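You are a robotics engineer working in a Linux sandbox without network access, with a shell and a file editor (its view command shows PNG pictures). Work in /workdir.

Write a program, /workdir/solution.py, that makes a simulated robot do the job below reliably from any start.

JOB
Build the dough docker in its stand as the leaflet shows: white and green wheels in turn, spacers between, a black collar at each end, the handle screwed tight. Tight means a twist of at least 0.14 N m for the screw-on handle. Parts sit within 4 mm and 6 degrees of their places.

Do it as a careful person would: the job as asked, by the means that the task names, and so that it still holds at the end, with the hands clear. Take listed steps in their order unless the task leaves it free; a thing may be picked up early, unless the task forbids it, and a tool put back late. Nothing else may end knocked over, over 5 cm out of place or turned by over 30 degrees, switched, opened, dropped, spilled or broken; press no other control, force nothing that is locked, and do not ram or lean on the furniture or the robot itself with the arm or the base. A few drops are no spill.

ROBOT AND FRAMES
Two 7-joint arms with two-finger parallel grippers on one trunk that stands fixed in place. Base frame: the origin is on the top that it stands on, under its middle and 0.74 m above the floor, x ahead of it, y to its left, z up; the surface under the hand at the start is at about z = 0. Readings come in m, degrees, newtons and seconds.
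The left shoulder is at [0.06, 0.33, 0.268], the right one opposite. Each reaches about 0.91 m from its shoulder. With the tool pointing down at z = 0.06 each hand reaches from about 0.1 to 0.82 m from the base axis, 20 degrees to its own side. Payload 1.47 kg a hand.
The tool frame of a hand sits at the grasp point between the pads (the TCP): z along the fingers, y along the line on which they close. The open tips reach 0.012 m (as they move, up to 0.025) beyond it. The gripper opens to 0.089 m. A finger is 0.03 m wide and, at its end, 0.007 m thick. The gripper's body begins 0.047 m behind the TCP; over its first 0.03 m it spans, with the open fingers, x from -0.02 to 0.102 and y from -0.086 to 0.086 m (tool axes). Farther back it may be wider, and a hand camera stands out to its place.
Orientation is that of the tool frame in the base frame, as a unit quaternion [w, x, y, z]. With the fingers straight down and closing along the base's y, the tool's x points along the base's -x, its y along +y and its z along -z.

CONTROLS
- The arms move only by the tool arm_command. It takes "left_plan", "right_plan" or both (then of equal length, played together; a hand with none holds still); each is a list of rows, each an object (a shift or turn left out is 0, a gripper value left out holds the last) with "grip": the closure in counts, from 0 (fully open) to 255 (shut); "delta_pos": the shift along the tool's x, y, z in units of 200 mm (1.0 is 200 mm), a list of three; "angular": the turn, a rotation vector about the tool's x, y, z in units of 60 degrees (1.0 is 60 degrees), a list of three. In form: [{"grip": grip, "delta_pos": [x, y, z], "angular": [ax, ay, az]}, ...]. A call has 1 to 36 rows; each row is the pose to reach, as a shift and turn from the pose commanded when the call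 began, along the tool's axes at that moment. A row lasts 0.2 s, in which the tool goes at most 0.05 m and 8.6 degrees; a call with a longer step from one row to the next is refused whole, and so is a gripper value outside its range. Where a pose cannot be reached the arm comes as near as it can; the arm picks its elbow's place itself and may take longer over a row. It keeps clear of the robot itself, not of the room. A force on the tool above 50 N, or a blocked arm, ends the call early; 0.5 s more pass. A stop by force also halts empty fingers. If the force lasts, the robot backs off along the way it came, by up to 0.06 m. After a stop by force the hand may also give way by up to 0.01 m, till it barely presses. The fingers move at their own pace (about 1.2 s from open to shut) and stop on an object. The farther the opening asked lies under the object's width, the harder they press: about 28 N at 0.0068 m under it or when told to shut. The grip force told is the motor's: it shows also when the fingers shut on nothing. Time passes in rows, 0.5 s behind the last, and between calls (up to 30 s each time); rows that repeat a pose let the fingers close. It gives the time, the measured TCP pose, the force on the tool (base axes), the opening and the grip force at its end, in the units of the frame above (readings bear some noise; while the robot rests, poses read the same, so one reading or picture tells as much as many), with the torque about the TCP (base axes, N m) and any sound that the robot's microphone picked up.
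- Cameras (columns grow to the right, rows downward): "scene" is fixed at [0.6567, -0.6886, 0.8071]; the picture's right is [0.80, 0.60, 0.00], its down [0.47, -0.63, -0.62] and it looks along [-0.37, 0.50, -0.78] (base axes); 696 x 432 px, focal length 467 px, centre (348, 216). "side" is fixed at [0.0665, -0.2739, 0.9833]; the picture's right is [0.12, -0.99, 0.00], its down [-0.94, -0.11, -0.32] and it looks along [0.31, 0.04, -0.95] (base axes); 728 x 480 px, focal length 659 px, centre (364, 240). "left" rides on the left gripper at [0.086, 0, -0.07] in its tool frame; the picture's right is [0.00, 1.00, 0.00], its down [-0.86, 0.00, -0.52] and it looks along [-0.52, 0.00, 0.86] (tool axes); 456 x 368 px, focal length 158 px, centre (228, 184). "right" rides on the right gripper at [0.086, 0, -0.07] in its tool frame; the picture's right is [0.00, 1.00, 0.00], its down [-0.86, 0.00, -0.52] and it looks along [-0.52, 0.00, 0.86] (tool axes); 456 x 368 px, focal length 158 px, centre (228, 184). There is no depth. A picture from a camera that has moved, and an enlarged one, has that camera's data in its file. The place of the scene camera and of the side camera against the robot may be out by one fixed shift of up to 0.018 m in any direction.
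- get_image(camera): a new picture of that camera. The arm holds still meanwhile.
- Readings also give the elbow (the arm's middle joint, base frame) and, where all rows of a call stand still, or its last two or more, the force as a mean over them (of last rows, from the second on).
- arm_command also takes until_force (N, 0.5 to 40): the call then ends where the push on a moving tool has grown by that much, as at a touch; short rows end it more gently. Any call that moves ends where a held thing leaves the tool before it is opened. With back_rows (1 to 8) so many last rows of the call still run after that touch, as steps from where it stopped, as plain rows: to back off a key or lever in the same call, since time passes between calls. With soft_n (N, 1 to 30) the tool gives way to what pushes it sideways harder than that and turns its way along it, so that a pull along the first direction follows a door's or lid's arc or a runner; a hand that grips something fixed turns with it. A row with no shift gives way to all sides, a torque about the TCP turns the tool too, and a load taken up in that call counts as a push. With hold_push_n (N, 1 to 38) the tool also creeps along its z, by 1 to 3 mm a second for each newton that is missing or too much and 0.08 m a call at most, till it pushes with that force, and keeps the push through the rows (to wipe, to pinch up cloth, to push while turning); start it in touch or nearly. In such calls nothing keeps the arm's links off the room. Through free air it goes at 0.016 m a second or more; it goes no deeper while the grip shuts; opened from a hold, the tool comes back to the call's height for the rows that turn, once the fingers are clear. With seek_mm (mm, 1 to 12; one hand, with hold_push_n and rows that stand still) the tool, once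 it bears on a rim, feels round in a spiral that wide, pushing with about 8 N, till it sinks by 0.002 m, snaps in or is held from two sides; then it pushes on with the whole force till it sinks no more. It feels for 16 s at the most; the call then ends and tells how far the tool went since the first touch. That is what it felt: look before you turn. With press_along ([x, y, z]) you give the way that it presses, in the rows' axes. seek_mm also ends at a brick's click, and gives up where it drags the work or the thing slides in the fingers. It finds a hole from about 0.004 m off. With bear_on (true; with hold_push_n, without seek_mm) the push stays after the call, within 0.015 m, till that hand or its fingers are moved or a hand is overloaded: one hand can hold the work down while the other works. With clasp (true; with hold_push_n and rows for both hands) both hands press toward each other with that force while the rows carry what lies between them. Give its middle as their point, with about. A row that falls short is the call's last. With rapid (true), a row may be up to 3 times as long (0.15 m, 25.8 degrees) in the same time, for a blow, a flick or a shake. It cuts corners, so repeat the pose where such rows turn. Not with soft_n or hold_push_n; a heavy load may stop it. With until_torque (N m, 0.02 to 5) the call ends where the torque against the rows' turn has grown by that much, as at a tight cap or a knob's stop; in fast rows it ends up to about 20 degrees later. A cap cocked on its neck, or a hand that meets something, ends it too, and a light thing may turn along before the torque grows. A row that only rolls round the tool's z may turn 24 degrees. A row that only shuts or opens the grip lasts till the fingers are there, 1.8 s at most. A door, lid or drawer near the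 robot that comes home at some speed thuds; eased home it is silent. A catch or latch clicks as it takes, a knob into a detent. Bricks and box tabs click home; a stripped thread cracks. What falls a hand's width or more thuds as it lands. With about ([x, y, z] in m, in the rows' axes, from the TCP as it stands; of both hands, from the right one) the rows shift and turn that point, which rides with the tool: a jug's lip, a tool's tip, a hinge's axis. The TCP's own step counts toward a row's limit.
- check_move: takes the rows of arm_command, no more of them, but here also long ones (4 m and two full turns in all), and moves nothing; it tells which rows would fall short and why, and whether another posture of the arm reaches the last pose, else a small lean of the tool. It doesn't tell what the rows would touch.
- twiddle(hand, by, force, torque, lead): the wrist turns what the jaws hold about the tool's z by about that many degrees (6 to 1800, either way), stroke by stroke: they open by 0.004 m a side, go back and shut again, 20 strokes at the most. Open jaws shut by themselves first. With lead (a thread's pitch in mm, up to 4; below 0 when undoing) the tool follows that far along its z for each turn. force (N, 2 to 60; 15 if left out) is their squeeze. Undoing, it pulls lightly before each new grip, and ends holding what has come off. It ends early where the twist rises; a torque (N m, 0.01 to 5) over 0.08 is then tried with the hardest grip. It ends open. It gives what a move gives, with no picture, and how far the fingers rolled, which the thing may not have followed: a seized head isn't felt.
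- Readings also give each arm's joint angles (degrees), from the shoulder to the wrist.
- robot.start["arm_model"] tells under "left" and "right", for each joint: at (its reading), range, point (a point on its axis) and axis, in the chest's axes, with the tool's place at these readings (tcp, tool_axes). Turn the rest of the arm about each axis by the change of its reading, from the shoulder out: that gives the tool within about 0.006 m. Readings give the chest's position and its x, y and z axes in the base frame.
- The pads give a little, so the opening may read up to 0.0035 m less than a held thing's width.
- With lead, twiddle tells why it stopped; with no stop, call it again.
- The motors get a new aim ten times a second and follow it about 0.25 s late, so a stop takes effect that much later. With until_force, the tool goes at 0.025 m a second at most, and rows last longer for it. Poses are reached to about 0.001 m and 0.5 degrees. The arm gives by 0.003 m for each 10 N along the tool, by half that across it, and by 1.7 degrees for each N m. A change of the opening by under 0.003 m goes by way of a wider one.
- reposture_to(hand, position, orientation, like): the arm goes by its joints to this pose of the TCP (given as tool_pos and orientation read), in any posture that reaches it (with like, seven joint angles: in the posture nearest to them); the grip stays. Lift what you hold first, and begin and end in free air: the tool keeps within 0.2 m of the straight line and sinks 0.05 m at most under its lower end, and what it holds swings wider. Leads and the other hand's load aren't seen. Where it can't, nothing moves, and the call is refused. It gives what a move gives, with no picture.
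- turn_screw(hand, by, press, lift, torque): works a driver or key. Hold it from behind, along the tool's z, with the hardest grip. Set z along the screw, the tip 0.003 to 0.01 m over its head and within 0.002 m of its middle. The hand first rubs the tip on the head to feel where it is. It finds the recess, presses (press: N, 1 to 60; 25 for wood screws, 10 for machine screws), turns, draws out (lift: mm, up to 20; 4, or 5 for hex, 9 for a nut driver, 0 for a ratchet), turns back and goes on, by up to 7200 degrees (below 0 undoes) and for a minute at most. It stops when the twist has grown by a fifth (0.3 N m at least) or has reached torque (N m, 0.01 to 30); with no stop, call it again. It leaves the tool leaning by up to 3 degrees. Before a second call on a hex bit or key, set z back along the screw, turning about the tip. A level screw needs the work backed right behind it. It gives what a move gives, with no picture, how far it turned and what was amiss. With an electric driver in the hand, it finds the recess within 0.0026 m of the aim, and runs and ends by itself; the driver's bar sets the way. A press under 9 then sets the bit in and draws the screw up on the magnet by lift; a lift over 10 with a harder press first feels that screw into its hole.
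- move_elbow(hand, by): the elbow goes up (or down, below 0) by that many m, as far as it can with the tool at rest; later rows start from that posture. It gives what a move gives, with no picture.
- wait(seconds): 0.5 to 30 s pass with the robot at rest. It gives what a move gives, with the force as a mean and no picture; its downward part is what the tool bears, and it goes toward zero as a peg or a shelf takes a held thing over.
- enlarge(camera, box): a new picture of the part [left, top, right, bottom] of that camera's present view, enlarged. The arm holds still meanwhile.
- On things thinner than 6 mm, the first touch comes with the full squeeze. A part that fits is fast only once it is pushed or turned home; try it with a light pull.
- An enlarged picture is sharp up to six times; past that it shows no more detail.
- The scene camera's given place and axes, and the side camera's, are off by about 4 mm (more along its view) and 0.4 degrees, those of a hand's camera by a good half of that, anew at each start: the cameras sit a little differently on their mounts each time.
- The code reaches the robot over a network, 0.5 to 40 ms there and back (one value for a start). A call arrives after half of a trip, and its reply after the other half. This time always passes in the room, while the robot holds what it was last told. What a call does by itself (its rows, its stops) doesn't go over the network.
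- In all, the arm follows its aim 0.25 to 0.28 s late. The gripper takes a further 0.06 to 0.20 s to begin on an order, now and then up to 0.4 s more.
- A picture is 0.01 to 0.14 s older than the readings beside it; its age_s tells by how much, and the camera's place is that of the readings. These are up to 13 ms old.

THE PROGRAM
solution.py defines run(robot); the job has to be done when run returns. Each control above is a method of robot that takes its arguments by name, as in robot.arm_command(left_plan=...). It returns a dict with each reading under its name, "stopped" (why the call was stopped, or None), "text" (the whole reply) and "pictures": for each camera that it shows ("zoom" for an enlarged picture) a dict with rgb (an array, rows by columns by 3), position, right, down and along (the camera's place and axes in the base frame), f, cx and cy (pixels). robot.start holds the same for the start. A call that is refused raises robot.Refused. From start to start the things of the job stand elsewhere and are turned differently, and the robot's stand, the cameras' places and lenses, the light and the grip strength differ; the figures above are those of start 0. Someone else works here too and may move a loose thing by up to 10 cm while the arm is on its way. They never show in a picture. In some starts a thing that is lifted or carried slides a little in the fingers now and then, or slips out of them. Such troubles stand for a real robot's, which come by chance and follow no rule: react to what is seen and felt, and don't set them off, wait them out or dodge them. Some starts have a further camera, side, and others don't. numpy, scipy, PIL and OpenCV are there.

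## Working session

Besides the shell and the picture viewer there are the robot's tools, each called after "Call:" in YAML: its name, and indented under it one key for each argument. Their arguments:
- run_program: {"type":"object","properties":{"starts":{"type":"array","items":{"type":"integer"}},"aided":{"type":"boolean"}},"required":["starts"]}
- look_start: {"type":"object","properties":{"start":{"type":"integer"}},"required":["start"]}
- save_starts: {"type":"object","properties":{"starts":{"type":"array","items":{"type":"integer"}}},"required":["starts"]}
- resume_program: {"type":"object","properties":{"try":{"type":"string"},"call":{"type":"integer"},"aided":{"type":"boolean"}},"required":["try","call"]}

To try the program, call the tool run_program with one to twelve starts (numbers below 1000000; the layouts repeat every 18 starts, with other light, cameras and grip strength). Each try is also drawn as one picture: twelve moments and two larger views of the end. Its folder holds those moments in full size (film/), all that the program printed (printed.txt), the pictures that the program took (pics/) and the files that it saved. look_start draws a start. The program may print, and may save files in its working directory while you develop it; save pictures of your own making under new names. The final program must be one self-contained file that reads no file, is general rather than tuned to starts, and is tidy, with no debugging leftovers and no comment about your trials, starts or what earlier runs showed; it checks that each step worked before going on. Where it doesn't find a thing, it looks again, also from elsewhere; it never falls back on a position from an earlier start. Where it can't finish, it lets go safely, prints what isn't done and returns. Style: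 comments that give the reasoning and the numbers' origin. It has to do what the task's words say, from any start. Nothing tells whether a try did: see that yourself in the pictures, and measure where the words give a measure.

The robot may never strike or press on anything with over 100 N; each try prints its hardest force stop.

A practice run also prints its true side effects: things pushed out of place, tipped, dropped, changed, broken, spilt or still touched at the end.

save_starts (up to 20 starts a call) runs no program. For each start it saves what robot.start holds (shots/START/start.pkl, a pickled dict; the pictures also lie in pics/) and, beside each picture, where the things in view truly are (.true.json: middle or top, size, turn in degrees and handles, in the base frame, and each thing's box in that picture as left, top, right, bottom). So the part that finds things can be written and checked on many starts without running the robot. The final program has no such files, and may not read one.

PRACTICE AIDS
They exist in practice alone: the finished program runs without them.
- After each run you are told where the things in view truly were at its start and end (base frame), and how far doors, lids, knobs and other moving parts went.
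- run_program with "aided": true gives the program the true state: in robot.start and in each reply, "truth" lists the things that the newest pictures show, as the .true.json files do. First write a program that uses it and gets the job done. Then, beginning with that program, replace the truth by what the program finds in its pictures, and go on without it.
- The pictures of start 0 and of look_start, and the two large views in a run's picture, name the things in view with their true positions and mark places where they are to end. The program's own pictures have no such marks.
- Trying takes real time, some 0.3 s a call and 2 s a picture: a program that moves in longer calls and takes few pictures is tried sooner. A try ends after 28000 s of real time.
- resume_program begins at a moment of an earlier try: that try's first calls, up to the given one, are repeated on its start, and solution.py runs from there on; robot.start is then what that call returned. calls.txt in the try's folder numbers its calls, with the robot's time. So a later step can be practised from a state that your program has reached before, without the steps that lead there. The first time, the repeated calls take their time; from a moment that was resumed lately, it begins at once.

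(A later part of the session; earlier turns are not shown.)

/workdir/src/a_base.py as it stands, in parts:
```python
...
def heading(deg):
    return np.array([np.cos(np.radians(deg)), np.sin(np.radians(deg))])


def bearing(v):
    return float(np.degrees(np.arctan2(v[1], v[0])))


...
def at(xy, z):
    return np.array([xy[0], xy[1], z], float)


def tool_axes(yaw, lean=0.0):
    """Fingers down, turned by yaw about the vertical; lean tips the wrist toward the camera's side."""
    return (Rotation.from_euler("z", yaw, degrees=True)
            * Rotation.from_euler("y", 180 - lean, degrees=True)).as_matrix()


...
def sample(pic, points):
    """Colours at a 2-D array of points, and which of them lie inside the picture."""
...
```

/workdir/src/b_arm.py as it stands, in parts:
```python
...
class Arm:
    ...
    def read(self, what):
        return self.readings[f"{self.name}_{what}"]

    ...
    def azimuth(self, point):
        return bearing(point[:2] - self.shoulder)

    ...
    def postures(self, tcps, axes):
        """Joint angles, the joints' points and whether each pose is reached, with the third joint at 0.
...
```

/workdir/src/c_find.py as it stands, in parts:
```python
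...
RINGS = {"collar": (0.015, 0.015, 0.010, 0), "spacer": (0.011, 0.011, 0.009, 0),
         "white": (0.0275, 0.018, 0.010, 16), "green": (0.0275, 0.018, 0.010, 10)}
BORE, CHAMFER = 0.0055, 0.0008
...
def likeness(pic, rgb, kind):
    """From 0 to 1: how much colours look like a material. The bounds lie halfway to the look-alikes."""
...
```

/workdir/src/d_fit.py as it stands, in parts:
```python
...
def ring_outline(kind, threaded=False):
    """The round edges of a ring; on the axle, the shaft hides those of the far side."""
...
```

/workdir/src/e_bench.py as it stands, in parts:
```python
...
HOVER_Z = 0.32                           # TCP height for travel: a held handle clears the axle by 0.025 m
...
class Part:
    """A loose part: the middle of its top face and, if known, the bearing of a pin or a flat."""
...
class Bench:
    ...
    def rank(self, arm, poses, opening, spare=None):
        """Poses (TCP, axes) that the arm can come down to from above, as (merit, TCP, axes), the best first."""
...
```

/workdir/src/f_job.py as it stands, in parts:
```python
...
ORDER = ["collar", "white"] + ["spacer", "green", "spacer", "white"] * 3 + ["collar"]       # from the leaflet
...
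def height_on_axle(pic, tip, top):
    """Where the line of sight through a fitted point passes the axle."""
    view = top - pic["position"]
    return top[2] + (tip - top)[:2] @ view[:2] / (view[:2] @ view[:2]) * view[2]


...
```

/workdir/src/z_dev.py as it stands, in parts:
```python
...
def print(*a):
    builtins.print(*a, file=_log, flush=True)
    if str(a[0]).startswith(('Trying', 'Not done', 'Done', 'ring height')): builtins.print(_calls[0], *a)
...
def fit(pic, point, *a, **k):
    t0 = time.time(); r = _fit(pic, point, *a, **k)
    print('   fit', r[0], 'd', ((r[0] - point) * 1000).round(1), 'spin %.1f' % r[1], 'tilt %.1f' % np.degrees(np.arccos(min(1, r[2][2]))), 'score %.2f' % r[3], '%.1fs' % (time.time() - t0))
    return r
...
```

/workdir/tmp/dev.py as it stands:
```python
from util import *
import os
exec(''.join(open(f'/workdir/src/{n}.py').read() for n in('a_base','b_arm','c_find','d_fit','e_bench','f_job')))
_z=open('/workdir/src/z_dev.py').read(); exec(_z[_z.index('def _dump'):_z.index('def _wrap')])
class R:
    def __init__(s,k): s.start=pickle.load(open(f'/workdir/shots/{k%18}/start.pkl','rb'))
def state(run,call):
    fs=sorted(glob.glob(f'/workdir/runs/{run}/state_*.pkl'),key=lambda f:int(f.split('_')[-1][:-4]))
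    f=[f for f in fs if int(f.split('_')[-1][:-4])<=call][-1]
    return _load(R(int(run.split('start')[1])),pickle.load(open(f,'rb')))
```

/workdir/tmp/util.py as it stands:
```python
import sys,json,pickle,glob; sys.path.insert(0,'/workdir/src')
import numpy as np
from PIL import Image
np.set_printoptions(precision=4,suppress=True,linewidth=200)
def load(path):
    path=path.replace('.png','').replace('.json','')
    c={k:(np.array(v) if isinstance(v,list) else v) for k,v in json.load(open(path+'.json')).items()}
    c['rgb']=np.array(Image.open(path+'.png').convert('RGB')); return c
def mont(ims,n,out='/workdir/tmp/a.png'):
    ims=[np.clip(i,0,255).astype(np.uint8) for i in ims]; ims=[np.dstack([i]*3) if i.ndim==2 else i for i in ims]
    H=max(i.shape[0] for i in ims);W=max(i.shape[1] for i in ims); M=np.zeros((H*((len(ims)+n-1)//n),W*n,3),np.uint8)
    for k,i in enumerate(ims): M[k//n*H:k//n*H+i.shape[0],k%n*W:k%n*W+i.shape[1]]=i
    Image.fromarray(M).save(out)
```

```bash
cd /workdir; cat src/c_find.py src/d_fit.py; cat tmp/an.py tmp/pic.py
```

```text
# ---------------------------------------------------------------- finding things in plan views

# Sizes measured in enlarged pictures: outer radius, radius of the solid disc, thickness, pins.
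RINGS = {"collar": (0.015, 0.015, 0.010, 0), "spacer": (0.011, 0.011, 0.009, 0),
         "white": (0.0275, 0.018, 0.010, 16), "green": (0.0275, 0.018, 0.010, 10)}
BORE, CHAMFER = 0.0055, 0.0008
BOARD_Z, PEG_Z = 0.012, 0.020            # a board's top; where a part rests on its peg
HANDLE_LENGTH, HANDLE_HALF, FERRULE = 0.075, 0.012, 0.0145
WOOD = (0.34, 0.43)                      # the boards' chroma above that of the table


def colour_cast(pic):
    """A camera's cast, from the boards' wood, as the chroma that the table has in it."""
    red, yellow, _ = chroma(pic["rgb"].astype(float))
    wood = (yellow > 0.27) & (red > 0.1) & (red < 0.45)
    if wood.sum() < 200:
        return np.zeros(2)
    return np.array([np.median(red[wood]), np.median(yellow[wood])]) - WOOD


def ramp(x, low, high):
    return np.clip((x - low) / (high - low), 0, 1)


def daylight(pic):
    """The table's log brightness in a picture; each picture has an exposure of its own."""
    red, yellow, light = chroma(pic["rgb"][::4, ::4].astype(float))
    red, yellow = red - pic["cast"][0], yellow - pic["cast"][1]
    wood = np.hypot(red - WOOD[0], yellow - WOOD[1]) < 0.08
    table = (np.hypot(red, yellow) < 0.06) & (light > 4.2)
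    levels = np.r_[light[wood] + 0.19, light[table]]
    return np.median(levels) if len(levels) > 30 else 5.0


def likeness(pic, rgb, kind):
    """From 0 to 1: how much colours look like a material. The bounds lie halfway to the look-alikes."""
    red, yellow, light = chroma(rgb)
    red, yellow = red - pic["cast"][0], yellow - pic["cast"][1]
    light = light - pic.setdefault("daylight", daylight(pic))
    if kind == "green":
        return ramp(yellow - red, 0.3, 0.55) * ramp(-red, -0.15, 0.05)
    if kind == "spacer":
        return ramp(red, 0.42, 0.50)
    if kind == "handle":
        return ramp(red - 0.35 * yellow, 0.225, 0.275)
    if kind == "collar":
        return ramp(-light, 0.3, 0.5) * ramp(-np.abs(yellow), -0.3, -0.2)
    if kind == "white":
        warm = np.maximum(ramp(red + yellow, 0.08, 0.16), ramp(rgb.min(-1), 225, 240))      # glare has no hue
        return ramp(light, -0.1, 0.1) * ramp(-yellow, -0.3, -0.2) * warm
    return ramp(-np.hypot(red, yellow), -0.14, -0.08) * ramp(light, -0.6, -0.4)      # the table


def peaks(score, grid, least, apart, most=8):
    score, found = score.copy(), []
    while len(found) < most and score.max() > least:
        i = np.unravel_index(score.argmax(), score.shape)
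        found.append((grid[i], float(score[i])))
        score[np.linalg.norm(grid - grid[i], axis=-1) < apart] = 0
    return found


def spot_rings(pic, kind, middle, half, z):
    """Rings of a kind that lie flat, as (middle of the top face if that is at z, score)."""
    outer, disc, _, pins = RINGS[kind]
    step = 0.001
    grid = plan_grid(middle, half + 0.045, z, step)
    rgb, seen = sample(pic, grid)
    like = likeness(pic, rgb, kind) * seen
    body = ring_mean(like, BORE + 0.0015, disc - 0.001, step)
    around = ring_mean(like + ~seen, outer + 0.003, outer + 0.009, step)
    score = body - 1.3 * around
    if pins:
        score -= 0.5 * ring_mean(like, 0, BORE - 0.002, step) + ramp(-ring_mean(like, 0.02, 0.025, step), -0.2, 0)
    score[np.abs(grid - at(middle, z)).max(-1) > half] = 0
    return peaks(score, grid, 0.4, 1.6 * outer)


def spot_handles(pic, middle, half, foot_z):
    """Upright handles, as (middle of the top face, score): the wood's colour fills every level of one."""
    step, levels = 0.001, []
    for height in np.linspace(FERRULE, HANDLE_LENGTH, 5):
        grid = plan_grid(middle, half + 0.03, foot_z + height, step)
        rgb, seen = sample(pic, grid)
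        like = likeness(pic, rgb, "handle") * seen
        levels.append(ring_mean(like, 0, HANDLE_HALF, step))
    around = ring_mean(like + ~seen, 0.019, 0.026, step)
    score = 0.5 * (np.min(levels, 0) + np.mean(levels, 0)) - around
    score[np.abs(grid - at(middle, grid[0, 0, 2])).max(-1) > half] = 0
    return peaks(score, grid, 0.4, 0.05)


def spot_stand(pic, middle, half):
    """The stand's dark plate, 0.087 m square with a bright bolt 0.05 m out toward each corner: (middle, yaw)."""
    step = 0.001
    grid = plan_grid(middle, half + 0.08, 0.006, step)
    rgb, seen = sample(pic, grid)
    dark = likeness(pic, rgb, "collar") * seen
    score = ring_mean(dark, 0.02, 0.042, step) - 1.5 * ring_mean(dark + ~seen, 0.064, 0.075, step)
    light = chroma(rgb)[2]
    bolts = np.clip(ring_mean(light, 0, 0.0025, step) - ring_mean(light, 0.005, 0.008, step), 0, 0.4)
    best = (0.12, None)
    for point, _ in peaks(score, grid, 0.4, 0.06, 3):
        i, j = np.round((point - grid[0, 0])[:2] / step).astype(int)
        if min(i, j, len(grid) - 1 - i, len(grid) - 1 - j) < 64:
            continue
        for yaw in np.arange(0, 90, 1.0):
            corners = [np.round(50.3 * heading(yaw + 45 + 90 * k)).astype(int) for k in range(4)]
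            windows = [bolts[i + a - 12:i + a + 13, j + b - 12:j + b + 13] for a, b in corners]
            three = np.sort(windows, 0)[1:].mean(0)          # the axle may hide one bolt
            if three.max() > best[0]:
                shift = np.array(np.unravel_index(three.argmax(), three.shape)) - 12
                best = (three.max(), (point[:2] + shift * step, yaw))
    return best[1]


def spot_leaflet(pic, stand, back):
    """How far behind the stand the leaflet's foot runs, where the table gives way to paper."""
    depths, along = np.arange(0.1, 0.34, 0.002), np.arange(-0.14, 0.14, 0.004)
    xy = stand + depths[:, None, None] * back + along[None, :, None] * np.array([-back[1], back[0]])
    rgb, seen = sample(pic, np.dstack([xy, np.full(xy.shape[:2], 0.003)]))
    paper = (likeness(pic, rgb, "white") * seen).mean(1)
    rise = [paper[i:i + 12].mean() - paper[i - 8:i].mean() for i in range(8, len(depths) - 12)]
    return depths[8 + np.argmax(rise)] if max(rise) > 0.3 else None


# ---------------------------------------------------------------- exact places, by fitting outlines to edges
# An outline is an array of short strokes (from, to) in a thing's own frame: the origin is the
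# middle of its top face and x points to the camera, which decides what edges are in view.

def arc(radius, z, first, last, count):
    ring = np.array([at(radius * heading(a), z) for a in np.linspace(first, last, count + 1)])
    return np.stack([ring[:-1], ring[1:]], 1)


def edge(a, b, count):
    line = np.linspace(a, b, count + 1)
    return np.stack([line[:-1], line[1:]], 1)


def turned(points, degrees):
    return points @ Rotation.from_euler("z", degrees, degrees=True).as_matrix().T


def ring_outline(kind, threaded=False):
    """The round edges of a ring; on the axle, the shaft hides those of the far side."""
    _, disc, thick, pins = RINGS[kind]
    strokes = [arc(BORE, -CHAMFER, 0, 360, 36), arc(BORE + CHAMFER, 0, 120, 240, 8)]
    if pins:                                                     # a wheel's chamfer shows as one line
        strokes += [arc(disc - CHAMFER / 2, -CHAMFER / 2, 0, 360, 60)]
    else:
        strokes += [arc(disc, -CHAMFER, 0, 360, 60), arc(disc - CHAMFER, 0, -60, 60, 12),
                    arc(disc, CHAMFER - thick, -70, 70, 28)]
    strokes = np.concatenate(strokes)
    hidden = (strokes[:, 0, 0] < 0) & (np.abs(strokes[:, 0, 1]) < BORE + 0.001)
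    return strokes[~hidden] if threaded else strokes


def pin_outline(kind):
    """The top edges of a wheel's pins, one of them along x. A pin narrows from 6.3 to 2.4 mm."""
    outer, disc, _, pins = RINGS[kind]
    root, tip = np.array([disc + 0.002, 0.0027, -0.001]), np.array([outer - 0.0008, 0.0013, -0.001])
    mirror = np.array([1, -1, 1])
    pin = np.concatenate([edge(root, tip, 2), edge(root * mirror, tip * mirror, 2), edge(tip, tip * mirror, 1)])
    return np.concatenate([turned(pin, 360 * k / pins) for k in range(pins)])


def tip_outline():
    """The axle's end: a 6 mm face, a chamfer, 8 mm of thread's width and the 10 mm shaft."""
    strokes = [arc(0.0029, 0, 0, 360, 40)]
    for side in (-1, 1):
        strokes += [edge([0, side * 0.004, -0.002], [0, side * 0.004, -0.012], 8),
                    edge([0, side * 0.005, -0.018], [0, side * 0.005, -0.04], 8)]
    return np.concatenate(strokes)


def handle_outline():
    """The edges of the handle that show when one of its flats faces along x."""
    half, flat = HANDLE_HALF, HANDLE_HALF - 0.0028                # its corners are cut by 2.8 mm
    low = FERRULE - HANDLE_LENGTH
    side = np.concatenate([edge([half, -flat, -CHAMFER], [half, flat, -CHAMFER], 6),
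                           edge([half, flat, -CHAMFER], [flat, half, -CHAMFER], 1)])
    strokes = [turned(side, 90 * k) for k in range(4)] + [edge([half, -flat, low], [half, flat, low], 10)]
    for x, y in ((half, flat), (half, -flat), (flat, half), (flat, -half)):
        strokes.append(edge([x, y, -0.003], [x, y, low + 0.002], 10))
    return np.concatenate(strokes)


def ferrule_outline():
    return arc(0.011, 0.0004 - HANDLE_LENGTH, -50, 50, 14)


def edge_map(pic, blur):
    """Each pixel's edge as a vector at twice its normal's angle, of length near 1 on any clear edge."""
    if ("edges", blur) not in pic:
        log = np.log(pic["rgb"].astype(np.float32) + 10)
        layers = np.dstack([log.mean(-1), 2 * (log[..., 0] - log[..., 1]), log[..., 1] - log[..., 2]])
        layers = cv2.GaussianBlur(layers, (0, 0), blur) * blur * 2.5          # a step's slope is now its height
        gy, gx = np.gradient(layers, axis=(0, 1))
        double = np.dstack([(gx * gx - gy * gy).sum(-1), (2 * gx * gy).sum(-1)])
        strength = np.sqrt(np.linalg.norm(double, axis=-1)) + 1e-6
        size = 2 * int(round(1.5 * blur)) + 1
        nearby = cv2.dilate(strength, np.ones((size, size), np.uint8))
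        pic["edges", blur] = double / (strength * (nearby + 0.08))[..., None]
    return pic["edges", blur]


def agreement(pic, strokes, blur):
    """From 0 to 1, for each of many placed outlines: how well it lies on the picture's edges."""
    uv = project(pic, strokes).astype(np.float32)
    middle, way = uv.mean(2), uv[:, :, 1] - uv[:, :, 0]
    seen = cv2.remap(edge_map(pic, blur), middle[..., 0], middle[..., 1], cv2.INTER_LINEAR)
    x, y = way[..., 0], way[..., 1]
    return np.maximum((seen[..., 0] * (y * y - x * x) - seen[..., 1] * 2 * x * y) / (x * x + y * y + 1e-6), 0).mean(1)


def fit(pic, point, outline, spun=None, spin=0.0, reach=0.004, depth=0.0, turn=0.0, tilt=0.0, frame=np.eye(3)):
    """Fit an outline near a point; the strokes in spun also turn about its axis.

    It may shift by reach in the frame's xy plane, by depth along the line of sight, turn about the
    frame's z and tilt about its y (degrees). Gives (point, spin, axis, agreement).
    """
    view = point - pic["position"]
    outline = turned(outline, bearing(-view @ frame))
    scale = np.linalg.norm(view) / pic["f"]                     # m per pixel
    coarse = float(np.clip(round(0.0007 / scale), 1, 4))

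    def place(p):
        where = point + p[:, :2] @ frame[:, :2].T
        where += p[:, 2:3] * (where - pic["position"]) / np.linalg.norm(view)
        return where, frame @ Rotation.from_euler("y", p[:, 4:5], degrees=True).as_matrix()

    def score(p, blur):
        where, axes = place(p)
        strokes = outline.reshape(-1, 3) @ axes.transpose(0, 2, 1)
        if spun is not None:
            axes = axes @ Rotation.from_euler("z", spin + p[:, 3:4], degrees=True).as_matrix()
            strokes = np.concatenate([strokes, spun.reshape(-1, 3) @ axes.transpose(0, 2, 1)], 1)
        return agreement(pic, (strokes + where[:, None]).reshape(len(p), -1, 2, 3), blur)

    spans = np.array([reach, reach, depth, turn, tilt])
    steps = np.array([1.5 * coarse * scale] * 2 + [0.006, 4.0, 8.0]) * (spans > 0)

    def lattice(counts):
        return np.stack(np.meshgrid(*[np.arange(-n, n + 1) for n in counts]), -1).reshape(-1, 5) * steps

    grid = lattice(np.round(spans / np.maximum(steps, 1e-9)).astype(int))
    values = np.concatenate([score(grid[i:i + 500], coarse) for i in range(0, len(grid), 500)])
    moves, found = lattice((spans > 0).astype(int)), []
    for _ in range(3):                                           # climb from the three best hills
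        p = grid[values.argmax()]
        values[(np.abs(grid - p) <= 1.01 * steps)[:, :2].all(1)] = 0
        for size, blur in ((0.5, coarse), (0.25, (coarse + 1) / 2), (0.25, 1.0), (0.1, 1.0)):
            for _ in range(5):
                near = score(p + size * moves, blur)
                p = p + size * moves[near.argmax()]
                if near.argmax() == len(moves) // 2:
                    break
        found.append((near.max(), p))
    value, p = max(found, key=lambda f: f[0])
    where, axes = place(p[None])
    return where[0], spin + p[3], axes[0][:, 2], float(value)
import sys,re,glob,numpy as np
def nums(s): return [float(x) for x in re.findall(r'-?\d+\.?\d*(?:e-?\d+)?',s)]
for f in sorted(glob.glob(f'/workdir/runs/{sys.argv[1]}_*/log.txt')):
    L=open(f).read().split('\n'); big=[]; thud=0; tops=[]; low=[]; moved=[]; tight=''; F=0
    for i,l in enumerate(L):
        if l.startswith('>> carry_to_axle'):
            for m in L[i+1:i+9]:
                if m.startswith('   fit'):
                    d=nums(m.split(' d ')[1].split(']')[0]); t=float(m.split('tilt ')[1].split()[0])
                    if np.linalg.norm(d)>3.5 or t>4: big.append(f'{l.split()[-1]}{d} t{t}')
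                    break
        if 'heard' in l: thud+=1
        if l.startswith('   ring top'): v=nums(l); tops.append(round((v[0]-v[1])*1000,1))
        if l.startswith('>> tighten'): tight=' '.join(m.split(' T ')[1].split()[0] for m in L[-9:-3] if ' T ' in m)
        if ' F [' in l: F=max(F,np.linalg.norm(nums(l.split(' F [')[1].split(']')[0])))
    print(f.split('/')[-2],'thud',thud,'tops',(min(tops),max(tops)) if tops else '','Fmax %.0f'%F,'T',tight,big)
import sys,glob
def pic(run,n):
    fs=sorted(f for f in glob.glob(f'/workdir/runs/{run}/pics/*.png') if not f.split('/')[-1].startswith('000'))
    return fs[n-1]
if __name__=='__main__': print(*[pic(a.split(':')[0],int(a.split(':')[1])) for a in sys.argv[1:]])
```

```bash
cd /workdir; for s in 130 131; do echo == $s; grep -n "TROUBLE" runs/018_start$s/log.txt | head -2; n=$(grep -n "TROUBLE" runs/018_start$s/log.txt | head -1 | cut -d: -f1); sed -n "$((n-22)),$((n+2))p" runs/018_start$s/log.txt | cut -c1-260; done
```

```text
== 130
314:!! TROUBLE carry_to_axle the arm finds no way to a pose
315:!! TROUBLE enter the arm finds no way to a pose
152 check_move every row is in reach
153 arm_comma r 204.9 [0.161, -0.2315, 0.1345] F [0.1, 1.0, 0.9] T 0.03 w 0.0391  
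154 arm_comma r 207.6 [0.159, -0.2322, 0.0803] F [0.5, 0.3, 1.0] T 0.01 w 0.0391  
155 enlarge right pic#33
   fit [ 0.1637 -0.2491  0.029 ] d [-0.2 -1.   0. ] spin 0.0 tilt 0.0 score 0.60 0.1s
   fit [ 0.1636 -0.2496  0.021 ] d [-0.3 -1.7  0. ] spin 0.0 tilt 0.0 score 0.41 0.0s
   fit [ 0.1627 -0.2499  0.009 ] d [-1.1 -2.1  0. ] spin 0.0 tilt 0.0 score 0.35 0.0s
156 arm_comma r 208.5 [0.1592, -0.2339, 0.0785] F [0.5, 0.0, 0.3] T 0.02 w 0.0391  
157 arm_comma r 210.4 [0.1592, -0.2313, 0.0427] F [-0.3, -0.8, -0.6] T -0.05 w 0.0391  
158 arm_comma r 211.8 [0.1589, -0.2316, 0.0426] F [-0.6, 1.3, 0.6] T -0.02 w 0.0203  
159 arm_comma r 212.7 [0.1584, -0.2322, 0.0685] F [0.1, 1.3, -0.3] T 0.0 w 0.0203  
160 arm_comma r 214.6 [0.1575, -0.2336, 0.3205] F [-0.4, -0.9, -1.3] T -0.03 w 0.0203  
>> thread right spacer
>> enter right spacer 0.006
>> carry_to_axle right spacer
REFUSED reposture_to it found no way there; nothing moved
REFUSED reposture_to it found no way there; nothing moved
161 check_move every row is in reach
162 arm_comma r 216.0 [0.1994, -0.1495, 0.3185] F [-0.6, 0.2, -0.1] T 0.02 w 0.0203  
REFUSED reposture_to it found no way there; nothing moved
REFUSED reposture_to it found no way there; nothing moved
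163 check_move right hand would fall short: row 5, 6 (row 5: the arm would meet the robot's body; short by 0.011 m and 22.0 degrees; another posture of the arm reaches the last pose)
!! TROUBLE carry_to_axle the arm finds no way to a pose
!! TROUBLE enter the arm finds no way to a pose
!! TROUBLE thread the arm finds no way to a pose
== 131
77:!! TROUBLE carry_to_axle the arm finds no way to a pose
78:!! TROUBLE enter the arm finds no way to a pose
32 check_move every row is in reach
33 arm_comma r 39.5 [0.0639, -0.0793, 0.1334] F [-1.1, -0.1, -0.4] T 0.01 w 0.0479  
34 arm_comma r 42.2 [0.0633, -0.083, 0.0819] F [-0.1, 0.0, 0.3] T -0.01 w 0.0479  
35 enlarge right pic#11
   fit [ 0.0543 -0.0782  0.03  ] d [0.6 0.4 0. ] spin 0.0 tilt 0.0 score 0.66 0.1s
   fit [ 0.0547 -0.0783  0.022 ] d [0.6 0.5 0. ] spin 0.0 tilt 0.0 score 0.45 0.0s
   fit [ 0.0565 -0.0776  0.01  ] d [1.5 1.4 0. ] spin 0.0 tilt 0.0 score 0.34 0.0s
36 arm_comma r 43.1 [0.0646, -0.0807, 0.0781] F [0.3, -0.9, 0.4] T 0.02 w 0.0479  
37 arm_comma r 45.0 [0.065, -0.0817, 0.0447] F [0.4, 0.2, 0.1] T 0.03 w 0.0479  
38 arm_comma r 46.4 [0.0651, -0.0817, 0.0447] F [-0.2, 0.1, -0.4] T 0.0 w 0.0292  
39 arm_comma r 47.5 [0.0678, -0.0818, 0.0686] F [0.2, 0.0, -0.2] T -0.02 w 0.0292  
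40 arm_comma r 49.4 [0.0668, -0.0816, 0.3218] F [-0.6, 1.0, -1.5] T -0.02 w 0.0292  
>> thread right collar
>> enter right collar 0.006
>> carry_to_axle right collar
REFUSED reposture_to it found no way there; nothing moved
REFUSED reposture_to it found no way there; nothing moved
41 check_move every row is in reach
42 arm_comma r 51.0 [0.1981, -0.152, 0.3189] F [0.0, -0.5, 0.2] T 0.06 w 0.0292  
REFUSED reposture_to it found no way there; nothing moved
REFUSED reposture_to it found no way there; nothing moved
43 check_move right hand would fall short: row 5, 6 (row 5: the arm would meet the robot's body; short by 0.007 m and 7.0 degrees; another posture of the arm reaches the last pose)
!! TROUBLE carry_to_axle the arm finds no way to a pose
!! TROUBLE enter the arm finds no way to a pose
!! TROUBLE thread the arm finds no way to a pose
```

```bash
cd /workdir/tmp; cat > t30.py <<'E'
from dev import *
np.set_printoptions(precision=3, suppress=True, linewidth=200)
for run,call,pos,kind in (('018_start130',160,[0.1575,-0.2336,0.3205],'spacer'),('018_start131',40,[0.0668,-0.0816,0.3218],'collar')):
    job=state(run,call); arm=job.working; b=job.bench
    print(run,arm.name,arm.shoulder,b.stand,[a.shoulder for a in job.arms], b.back,b.leaflet)
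    L=open(f'/workdir/runs/{run}/log.txt').read().split('\n')
    i=[k for k,l in enumerate(L) if 'TROUBLE' in l][0]
    for l in L[i-45:i]:
        if 'plan' in l or 'repost' in l: print(l[:200])
    for lean in (-30,-40,-20):
        part=Part(kind,np.array([0,0,0.018]))
        over=arm.tip+(0,0,part.height+0.01)
        frames=[tool_axes(y,lean) for y in np.arange(0,360,15.)]
        r=b.rank(arm,[(over-a@part.top,a) for a in frames],part.width)
        print(lean)
        for m,t,a in r[:8]:
            ang,j,_=arm.postures([at(t,HOVER_Z)],[a])
            print('  %.2f'%m,'roll %.0f'%((bearing(a[:,1])-90-arm.azimuth(t))%360),ang[0].round(0),'wrist',j[0,4],'elbow',j[0,3])
E
python3 t30.py; ls ../runs/018_start130 ../runs/018_start130/film
```

```text
018_start130 right [ 0.06 -0.33] [ 0.229 -0.05 ] [array([ 0.06, -0.33]), array([0.06, 0.33])] [1. 0.] 0.23800000000000013
>> plan spacer
   plan right [ 0.1608 -0.2323  0.0439] roll 61 lean -40
149 reposture r 201.6 [0.1608, -0.2323, 0.32] F [-0.1, 0.0, 0.3] T 0.0 w 0.0722 [73.4, -41.4, 4.0, 139.6, -17.7, 116.7, 147.7] 
>> plan spacer
   plan right [ 0.1597 -0.2324  0.0439] roll 61 lean -40
REFUSED reposture_to it found no way there; nothing moved
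REFUSED reposture_to it found no way there; nothing moved
REFUSED reposture_to it found no way there; nothing moved
REFUSED reposture_to it found no way there; nothing moved
-30
  0.24 roll 135 [ 77. -46.   0. 147. -29.  67.  71.] wrist [ 0.099 -0.159  0.521] elbow [ 0.021 -0.501  0.509]
  0.24 roll 227 [ 40. -45.   0. 146.  29.  68. -73.] wrist [ 0.198 -0.214  0.523] elbow [-0.071 -0.44   0.512]
  0.22 roll 212 [ 45. -52.   0. 151.  24.  61. -53.] wrist [ 0.168 -0.221  0.511] elbow [-0.079 -0.47   0.491]
  0.22 roll 120 [ 80. -39.   0. 141. -31.  75.  88.] wrist [ 0.094 -0.126  0.532] elbow [ 0.036 -0.472  0.529]
  0.21 roll 243 [ 37. -38.   0. 140.  31.  76. -90.] wrist [ 0.229 -0.202  0.534] elbow [-0.051 -0.414  0.531]
  0.21 roll 150 [ 72. -52.   0. 152. -23.  60.  50.] wrist [ 0.107 -0.187  0.509] elbow [-0.002 -0.52   0.488]
  0.19 roll 105 [ 82. -32.   0. 135. -30.  82. 102.] wrist [ 0.096 -0.091  0.542] elbow [ 0.044 -0.438  0.545]
  0.19 roll 258 [  36.  -31.    0.  134.   30.   83. -104.] wrist [ 0.259 -0.184  0.543] elbow [-0.024 -0.392  0.547]
-40
  0.06 roll 135 [ 84. -50.   0. 152. -41.  67.  82.] wrist [ 0.076 -0.169  0.502] elbow [ 0.041 -0.518  0.498]
  0.05 roll 228 [ 33. -48.   0. 151.  41.  69. -85.] wrist [ 0.202 -0.239  0.504] elbow [-0.094 -0.429  0.503]
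  0.03 roll 119 [ 88. -39.   0. 144. -41.  78.  98.] wrist [ 0.067 -0.125  0.516] elbow [ 0.055 -0.476  0.528]
  0.03 roll 243 [  29.  -38.    0.  143.   41.   79. -100.] wrist [ 0.244 -0.226  0.518] elbow [-0.061 -0.398  0.531]
  0.01 roll 104 [ 89. -30.   0. 136. -39.  86. 111.] wrist [ 0.066 -0.08   0.526] elbow [ 0.058 -0.43   0.548]
  0.00 roll 258 [  29.  -28.    0.  135.   38.   87. -112.] wrist [ 0.284 -0.204  0.528] elbow [-0.021 -0.376  0.551]
  -0.01 roll 89 [ 87. -21.   0. 128. -35.  93. 121.] wrist [ 0.076 -0.036  0.535] elbow [ 0.057 -0.386  0.561]
  -0.02 roll 273 [  31.  -20.    0.  127.   34.   94. -123.] wrist [ 0.317 -0.174  0.536] elbow [ 0.018 -0.356  0.562]
-20
  0.46 roll 181 [ 59. -49.   0. 147.   1.  61.  -2.] wrist [ 0.146 -0.189  0.526] elbow [-0.036 -0.488  0.501]
  0.46 roll 166 [ 63. -48.   0. 147.  -7.  62.  20.] wrist [ 0.136 -0.18   0.528] elbow [-0.022 -0.492  0.504]
  0.46 roll 196 [ 54. -48.   0. 146.   8.  63. -23.] wrist [ 0.16  -0.193  0.528] elbow [-0.046 -0.476  0.505]
  0.45 roll 151 [ 67. -45.   0. 145. -13.  65.  41.] wrist [ 0.129 -0.165  0.532] elbow [-0.006 -0.488  0.511]
  0.44 roll 212 [ 50. -45.   0. 144.  14.  66. -44.] wrist [ 0.176 -0.191  0.533] elbow [-0.049 -0.46   0.513]
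  0.43 roll 135 [ 71. -42.   0. 142. -18.  69.  60.] wrist [ 0.125 -0.146  0.539] elbow [ 0.008 -0.477  0.522]
  0.43 roll 227 [ 47. -41.   0. 141.  18.  70. -63.] wrist [ 0.196 -0.186  0.54 ] elbow [-0.045 -0.441  0.523]
  0.41 roll 120 [ 73. -37.   0. 138. -20.  74.  78.] wrist [ 0.123 -0.124  0.546] elbow [ 0.02  -0.459  0.533]
018_start131 right [ 0.06 -0.33] [ 0.34  -0.226] [array([ 0.06, -0.33]), array([0.06, 0.33])] [0.743 0.669] 0.18000000000000008
25 reposture r 29.4 [0.3903, -0.4356, 0.32] F [-0.6, -0.2, 0.3] T 0.01 w 0.0885 [-17.1, -25.8, -0.5, 126.6, -0.3, 79.2, 12.8] 
27 reposture r 32.2 [0.1749, -0.1051, 0.3202] F [0.8, -0.2, -0.4] T 0.0 w 0.0885 [61.1, -45.0, 1.3, 138.8, 0.8, 86.3, 1.8] 
>> plan collar
   plan right [ 0.0657 -0.0799  0.0442] roll 256 lean -30
29 reposture r 35.6 [0.0659, -0.0797, 0.32] F [-0.7, 0.0, 0.1] T 0.0 w 0.0885 [60.4, -45.5, -0.2, 142.8, 28.7, 91.2, -106.4] 
>> plan collar
   plan right [ 0.0643 -0.0814  0.0442] roll 256 lean -30
REFUSED reposture_to it found no way there; nothing moved
REFUSED reposture_to it found no way there; nothing moved
REFUSED reposture_to it found no way there; nothing moved
REFUSED reposture_to it found no way there; nothing moved
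-30
  0.42 roll 128 [ 43. -49.   0. 148. -30.  75.  80.] wrist [ 0.178 -0.219  0.527] elbow [-0.077 -0.46   0.499]
  0.41 roll 236 [ -4. -47.   0. 146.  30.  77. -84.] wrist [ 0.231 -0.341  0.53 ] elbow [-0.119 -0.319  0.506]
  0.39 roll 113 [ 45. -42.   0. 142. -30.  81.  96.] wrist [ 0.197 -0.191  0.537] elbow [-0.049 -0.441  0.522]
  0.38 roll 251 [  -5.  -39.    0.  140.   30.   83. -100.] wrist [ 0.265 -0.348  0.54 ] elbow [-0.085 -0.318  0.528]
  0.37 roll 98 [ 45. -34.   0. 136. -29.  87. 109.] wrist [ 0.222 -0.166  0.546] elbow [-0.025 -0.416  0.54 ]
  0.36 roll 266 [  -4.  -32.    0.  134.   28.   89. -113.] wrist [ 0.3   -0.348  0.548] elbow [-0.05  -0.322  0.544]
  0.34 roll 83 [ 44. -27.   0. 130. -26.  92. 121.] wrist [ 0.252 -0.148  0.553] elbow [-0.003 -0.39   0.553]
  0.34 roll 221 [  0. -55.   0. 151.  27.  70. -66.] wrist [ 0.2   -0.329  0.518] elbow [-0.149 -0.332  0.48 ]
-40
  0.23 roll 236 [-12. -48.   0. 149.  41.  80. -95.] wrist [ 0.224 -0.366  0.513] elbow [-0.119 -0.291  0.503]
  0.21 roll 113 [ 54. -41.   0. 144. -40.  85. 105.] wrist [ 0.179 -0.168  0.522] elbow [-0.029 -0.452  0.525]
  0.21 roll 128 [ 52. -51.   0. 151. -41.  77.  91.] wrist [ 0.155 -0.207  0.51 ] elbow [-0.059 -0.485  0.493]
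  0.20 roll 252 [ -13.  -38.    0.  142.   39.   87. -109.] wrist [ 0.268 -0.378  0.525] elbow [-0.074 -0.299  0.532]
  0.19 roll 97 [ 53. -31.   0. 136. -36.  92. 117.] wrist [ 0.209 -0.135  0.531] elbow [-0.004 -0.414  0.546]
  0.18 roll 267 [ -11.  -28.    0.  134.   35.   94. -120.] wrist [ 0.313 -0.38   0.533] elbow [-0.031 -0.312  0.551]
  0.17 roll 82 [ 50. -22.   0. 129. -32.  98. 127.] wrist [ 0.246 -0.111  0.538] elbow [ 0.019 -0.378  0.559]
  0.16 roll 282 [  -8.  -20.    0.  126.   31.   99. -130.] wrist [ 0.356 -0.371  0.54 ] elbow [ 0.009 -0.323  0.561]
-20
  0.61 roll 220 [  8. -49.   0. 146.  17.  72. -56.] wrist [ 0.22  -0.308  0.537] elbow [-0.126 -0.356  0.499]
  0.61 roll 144 [ 32. -50.   0. 147. -15.  70.  50.] wrist [ 0.193 -0.247  0.535] elbow [-0.103 -0.432  0.496]
  0.60 roll 129 [ 35. -46.   0. 143. -19.  75.  69.] wrist [ 0.204 -0.229  0.543] elbow [-0.082 -0.43   0.51 ]
  0.59 roll 236 [  5. -45.   0. 142.  19.  76. -74.] wrist [ 0.241 -0.314  0.545] elbow [-0.108 -0.345  0.514]
  0.58 roll 114 [ 37. -41.   0. 139. -20.  79.  85.] wrist [ 0.218 -0.212  0.55 ] elbow [-0.062 -0.422  0.524]
  0.57 roll 205 [ 12. -53.   0. 148.  12.  68. -36.] wrist [ 0.204 -0.3    0.531] elbow [-0.137 -0.372  0.487]
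  0.57 roll 251 [  4. -40.   0. 138.  20.  81. -90.] wrist [ 0.264 -0.317  0.552] elbow [-0.086 -0.339  0.528]
  0.56 roll 159 [ 27. -54.   0. 149. -10.  67.  30.] wrist [ 0.187 -0.264  0.529] elbow [-0.122 -0.424  0.484]
../runs/018_start130:
calls.txt
film
film.png
log.txt
pics
printed.txt
solution.py
state_106.pkl
state_127.pkl
state_148.pkl
state_20.pkl
state_40.pkl
state_62.pkl
state_83.pkl

../runs/018_start130/film:
00_0s.png
01_19s.png
02_38s.png
03_51s.png
04_68s.png
05_86s.png
06_103s.png
07_125s.png
08_153s.png
09_171s.png
10_202s.png
11_224s.png
```

```bash
cd /workdir/tmp; cat > t31.py <<'E'
import glob,re,numpy as np,pickle
np.set_printoptions(precision=1, suppress=True, linewidth=200)
A=[]
for f in glob.glob('/workdir/runs/01[5-8]_*/log.txt'):
    for l in open(f):
        if ' reposture ' in l and ' w ' in l:
            m=re.search(r' w [\d.]+ \[([^\]]*)\]',l)
            if m: A.append([float(x) for x in m.group(1).split(',')])
A=np.array(A); print(len(A)); print(A[np.argsort(-A[:,3])][:25])
s=pickle.load(open('/workdir/shots/0/start.pkl','rb')); print(s['arm_model']['right']['range'])
E
python3 t31.py; grep -c REFUSED ../runs/018_*/log.txt; grep -h "plan .* lean" ../runs/018_*/log.txt | awk '{print $NF}' | sort | uniq -c
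```

```text
877
[[ 32.1 -47.7  -0.4 150.3  40.7  69.5 -85.1]
 [-11.4 -48.4  -1.5 149.2  39.3  79.8 -94.9]
 [-12.6 -47.4  -0.8 148.7  40.2  80.3 -95.8]
 [ 41.5 -49.8   1.7 147.9 -28.3  74.1  78.6]
 [ 40.9 -49.9   2.  147.8 -28.1  74.4  78.4]
 [ 57.5 -49.3   0.9 147.8   1.5  61.1  -2.2]
 [ 41.  -49.6   2.  147.8 -28.4  74.   78.6]
 [ 41.4 -49.5   1.9 147.7 -28.5  74.3  78.9]
 [ 41.2 -49.7   1.9 147.7 -28.2  74.3  78.4]
 [ 41.1 -49.4   1.8 147.6 -28.1  73.9  78.5]
 [ 41.3 -49.7   1.6 147.5 -27.7  74.4  78.2]
 [ 41.6 -49.4   2.1 147.5 -28.   74.6  79. ]
 [ 40.9 -49.3   1.9 147.5 -27.9  74.1  78.3]
 [ 41.4 -49.3   2.1 147.4 -28.1  74.5  78.9]
 [ 32.1 -48.3   0.6 147.2  -0.2  61.    2.6]
 [ 31.6 -48.4   0.7 147.2  -0.4  61.2   2.2]
 [ 31.9 -47.8   0.4 146.8  -0.2  61.3   2.1]
 [ 10.3 -50.2  -0.6 146.5  14.1  70.  -47.7]
 [-10.3 -48.4  -0.2 146.   30.3  81.3 -89.9]
 [  8.9 -49.4  -0.8 145.9  15.9  71.5 -54.9]
 [  8.7 -49.5  -0.5 145.8  15.9  71.7 -55.1]
 [  8.6 -49.4  -0.6 145.8  15.8  71.7 -54.9]
 [  8.2 -49.1  -0.5 145.7  16.1  71.4 -55.5]
 [  8.7 -49.1  -0.7 145.7  15.8  71.6 -55.2]
 [  8.7 -49.1  -0.6 145.6  15.9  71.5 -54.9]]
[[-175.0, 175.0], [-116.0, 118.0], [-175.0, 175.0], [-3.0, 181.0], [-175.0, 175.0], [-95.0, 178.0], [-175.0, 175.0]]
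../runs/018_start130/log.txt:40
../runs/018_start131/log.txt:40
../runs/018_start132/log.txt:0
../runs/018_start133/log.txt:4
../runs/018_start134/log.txt:0
../runs/018_start135/log.txt:0
../runs/018_start136/log.txt:0
../runs/018_start137/log.txt:0
../runs/018_start138/log.txt:4
../runs/018_start139/log.txt:0
../runs/018_start140/log.txt:0
../runs/018_start141/log.txt:0
      4 -10
     14 -20
     19 -30
      9 -40
    259 0
     31 10
```

View /workdir/runs/018_start131/film/11_53s.png

```text
The path /workdir/runs/018_start131/film/11_53s.png does not exist. Please provide a valid path.
```

```bash
cd /workdir; ls runs/018_start131/film; grep -l "147.7, -28" runs/01*/log.txt; grep -B12 -A6 -m1 REFUSED runs/018_start133/log.txt | cut -c1-220; grep -B8 -A8 -m1 REFUSED runs/018_start138/log.txt | cut -c1-220
```

```text
00_0s.png
01_6s.png
02_12s.png
03_19s.png
04_25s.png
05_32s.png
06_32s.png
07_38s.png
08_43s.png
09_49s.png
10_55s.png
11_60s.png
runs/018_start134/log.txt
runs/018_start141/log.txt
28 enlarge right pic#9
   fit [ 0.0752 -0.064   0.03  ] d [0.4 0.  0. ] spin 0.0 tilt 0.0 score 0.57 0.1s
   fit [ 0.0754 -0.064   0.022 ] d [0.3 0.4 0. ] spin 0.0 tilt 0.0 score 0.44 0.0s
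   fit [ 0.0767 -0.0641  0.01  ] d [1.  0.9 0. ] spin 0.0 tilt 0.0 score 0.35 0.1s
29 arm_comma r 36.3 [0.0848, -0.0699, 0.0789] F [-0.5, 0.0, 1.1] T 0.0 w 0.0477  
30 arm_comma r 38.2 [0.0845, -0.0697, 0.0442] F [-0.9, -0.8, 1.1] T 0.02 w 0.0477  
31 arm_comma r 39.5 [0.0846, -0.0696, 0.0442] F [-0.2, 0.5, 0.4] T 0.03 w 0.0299  
32 arm_comma r 40.6 [0.0853, -0.0704, 0.0689] F [0.9, 0.6, -0.9] T 0.01 w 0.0299  
33 arm_comma r 42.6 [0.0848, -0.0732, 0.322] F [-0.5, -0.1, -0.1] T -0.01 w 0.0299  
>> thread right collar
>> enter right collar 0.006
>> carry_to_axle right collar
REFUSED reposture_to it found no way there; nothing moved
REFUSED reposture_to it found no way there; nothing moved
34 check_move every row is in reach
35 arm_comma r 44.1 [0.207, -0.1463, 0.3166] F [0.0, 0.1, -0.3] T 0.02 w 0.0299  
REFUSED reposture_to it found no way there; nothing moved
REFUSED reposture_to it found no way there; nothing moved
36 check_move every row is in reach
   fit [ 0.0777 -0.0609  0.01  ] d [-0.3  0.8  0. ] spin 0.0 tilt 0.0 score 0.37 0.0s
328 arm_comma r 406.9 [0.0868, -0.066, 0.044] F [-0.6, 0.1, -0.3] T -0.03 w 0.0472  
329 arm_comma r 408.2 [0.0868, -0.066, 0.0441] F [0.0, 0.0, -0.2] T 0.02 w 0.03  
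330 arm_comma r 409.2 [0.0865, -0.0659, 0.0693] F [0.2, 0.6, -0.1] T -0.03 w 0.03  
331 arm_comma r 411.1 [0.0874, -0.0659, 0.3193] F [-0.4, 0.2, -0.4] T 0.01 w 0.03  
>> thread right collar
>> enter right collar 0.006
>> carry_to_axle right collar
REFUSED reposture_to it found no way there; nothing moved
REFUSED reposture_to it found no way there; nothing moved
332 check_move every row is in reach
333 arm_comma r 412.5 [0.2091, -0.1427, 0.3208] F [-0.4, -0.1, 0.3] T -0.01 w 0.03  
REFUSED reposture_to it found no way there; nothing moved
REFUSED reposture_to it found no way there; nothing moved
334 check_move every row is in reach
335 arm_comma r 417.7 [0.3291, -0.2208, 0.3191] F [-0.2, 0.4, -0.2] T 0.02 w 0.03  
336 enlarge right pic#68
```

View /workdir/runs/018_start131/film/11_60s.png

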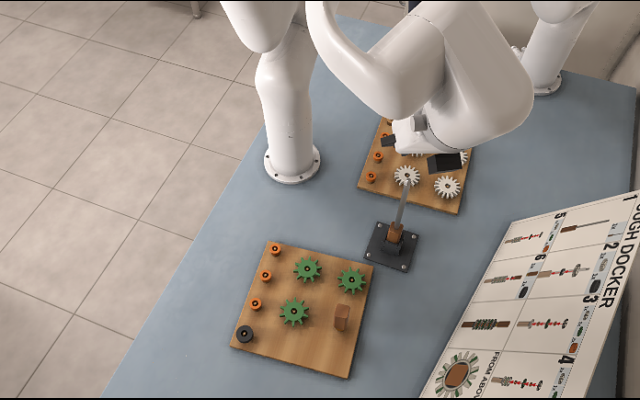

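```bash
cd /workdir/tmp; cat util.py; cat > t32.py <<'E'
from dev import *
from pic import pic as picpath
import json,re
from PIL import Image
from multiprocessing import Pool
def load(run,n,arm):
    f=picpath(run,n); d=json.load(open(f[:-4]+'.json')); d={k:(np.array(v,float) if isinstance(v,list) else v) for k,v in d.items()}
    d['rgb']=np.array(Image.open(f).convert('RGB'))
    z=0.856*d['along']-0.517*d['down']; x=-0.517*d['along']-0.856*d['down']
    axes=np.stack([x,d['right'],z],1); d['position']=d['position']+axes@arm.camera_shift; d['cast']=arm.cast
    return d
def test(p,tip,kind,z):
    seat=at(tip,z)
    top,_,_,score=fit(p,seat,ring_outline(kind,threaded=True),reach=0.004)
    disc=RINGS[kind][1]; b=bearing(p['position']-seat)
    pts=np.array([[seat+at(r*heading(b+a),0) for r in np.linspace(BORE+0.0015,disc-0.0015,4)] for a in range(-90,91,10)])
    rgb,seen=sample(p,pts)
    return (height_on_axle(p,tip,top)-z)*1000,np.linalg.norm(top-seat)*1000,score,likeness(p,rgb,kind).mean()
def one(f):
    run=f.split('/')[-2]; L=open(f).read().split('\n'); out=[]; k=0
    for i,l in enumerate(L):
        if l.startswith('>> thread'): name,kind=l.split()[2:4]
        if ' enlarge ' in l: n=int(l.split('#')[1]); call=int(l.split()[0])
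        if l.startswith('   ring top'):
            z=float(l.split()[-1]); job=state(run,call+40); arm=[a for a in job.arms if a.name==name][0]
            if arm.tip is None: k+=1; continue
            p=load(run,n,arm); v=p['position']-at(arm.tip,z); slant=np.degrees(np.arctan2(np.hypot(*v[:2]),v[2]))
            out.append((1,run,n,k,kind,slant,*test(p,arm.tip,kind,z)))
            if k<14: out.append((0,run,n,k+1,ORDER[k+1],slant,*test(p,arm.tip,ORDER[k+1],z+RINGS[ORDER[k+1]][2])))
            k+=1
    return out
if __name__=='__main__':
    R_=sum(Pool(8).map(one,sorted(glob.glob('/workdir/runs/018_*/log.txt'))),[])
    pickle.dump(R_,open('t32.pkl','wb'))
    for kind in RINGS:
        for pos in (1,0):
            for lo,hi in ((0,12),(12,22),(22,90)):
                a=np.array([r[5:] for r in R_ if r[0]==pos and r[4]==kind and lo<=r[5]<hi])
                if len(a): print(kind,pos,lo,len(a),' '.join('%s %.2f..%.2f..%.2f'%(nm,a[:,j].min(),np.median(a[:,j]),a[:,j].max()) for j,nm in ((1,'dz'),(2,'off'),(3,'score'),(4,'col'))))
E
python3 t32.py
```

```text
import sys,json,pickle,glob; sys.path.insert(0,'/workdir/src')
import numpy as np
from PIL import Image
np.set_printoptions(precision=4,suppress=True,linewidth=200)
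def load(path):
    path=path.replace('.png','').replace('.json','')
    c={k:(np.array(v) if isinstance(v,list) else v) for k,v in json.load(open(path+'.json')).items()}
    c['rgb']=np.array(Image.open(path+'.png').convert('RGB')); return c
def mont(ims,n,out='/workdir/tmp/a.png'):
    ims=[np.clip(i,0,255).astype(np.uint8) for i in ims]; ims=[np.dstack([i]*3) if i.ndim==2 else i for i in ims]
    H=max(i.shape[0] for i in ims);W=max(i.shape[1] for i in ims); M=np.zeros((H*((len(ims)+n-1)//n),W*n,3),np.uint8)
    for k,i in enumerate(ims): M[k//n*H:k//n*H+i.shape[0],k%n*W:k%n*W+i.shape[1]]=i
    Image.fromarray(M).save(out)
collar 1 0 5 dz -14.65..-8.21..3.30 off 0.50..0.90..0.95 score 0.36..0.38..0.39 col 1.00..1.00..1.00
collar 1 12 2 dz -1.27..-1.15..-1.03 off 0.36..0.42..0.48 score 0.44..0.49..0.54 col 1.00..1.00..1.00
collar 1 22 26 dz -1.24..0.33..4.45 off 0.28..1.16..4.57 score 0.14..0.49..0.56 col 0.00..1.00..1.00
collar 0 22 10 dz -4.81..-4.30..-3.44 off 3.63..4.67..5.74 score 0.16..0.17..0.23 col 0.10..0.15..0.26
spacer 1 0 8 dz -12.97..-7.52..0.40 off 0.12..0.60..0.80 score 0.63..0.68..0.72 col 0.93..1.00..1.00
spacer 1 12 9 dz -4.80..-0.58..1.11 off 0.17..0.45..1.04 score 0.61..0.67..0.70 col 1.00..1.00..1.00
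spacer 1 22 49 dz -1.25..-0.45..0.87 off 0.15..0.55..1.77 score 0.55..0.62..0.68 col 0.51..1.00..1.00
spacer 0 0 5 dz -8.82..-1.82..47.50 off 0.31..0.70..4.60 score 0.20..0.56..0.71 col 0.00..0.93..1.00
spacer 0 12 4 dz -9.26..-8.65..-6.23 off 1.64..2.37..2.52 score 0.50..0.52..0.60 col 0.86..0.95..1.00
spacer 0 22 54 dz -9.20..0.39..9.03 off 0.16..3.97..8.29 score 0.12..0.17..0.51 col 0.00..0.00..0.76
white 1 22 42 dz -1.87..-0.58..0.96 off 0.16..0.71..1.22 score 0.30..0.38..0.44 col 0.00..0.55..0.84
white 0 0 4 dz -24.11..-0.67..15.79 off 0.12..0.99..1.69 score 0.23..0.25..0.26 col 0.00..0.00..0.00
white 0 12 1 dz -9.60..-9.60..-9.60 off 3.02..3.02..3.02 score 0.28..0.28..0.28 col 0.00..0.00..0.00
white 0 22 37 dz -10.52..-7.38..3.19 off 2.38..5.66..8.29 score 0.15..0.24..0.32 col 0.00..0.00..0.12
green 1 22 31 dz -1.61..-0.32..0.53 off 0.16..0.62..1.09 score 0.39..0.45..0.54 col 0.70..0.98..1.00
green 0 0 4 dz 1.06..8.72..61.72 off 0.29..1.55..7.08 score 0.23..0.24..0.27 col 0.00..0.01..0.45
green 0 12 2 dz -10.21..-6.14..-2.07 off 0.80..2.21..3.62 score 0.25..0.25..0.26 col 0.00..0.00..0.00
green 0 22 26 dz -11.47..-6.63..3.42 off 1.97..4.91..7.88 score 0.13..0.24..0.29 col 0.00..0.00..0.00
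```

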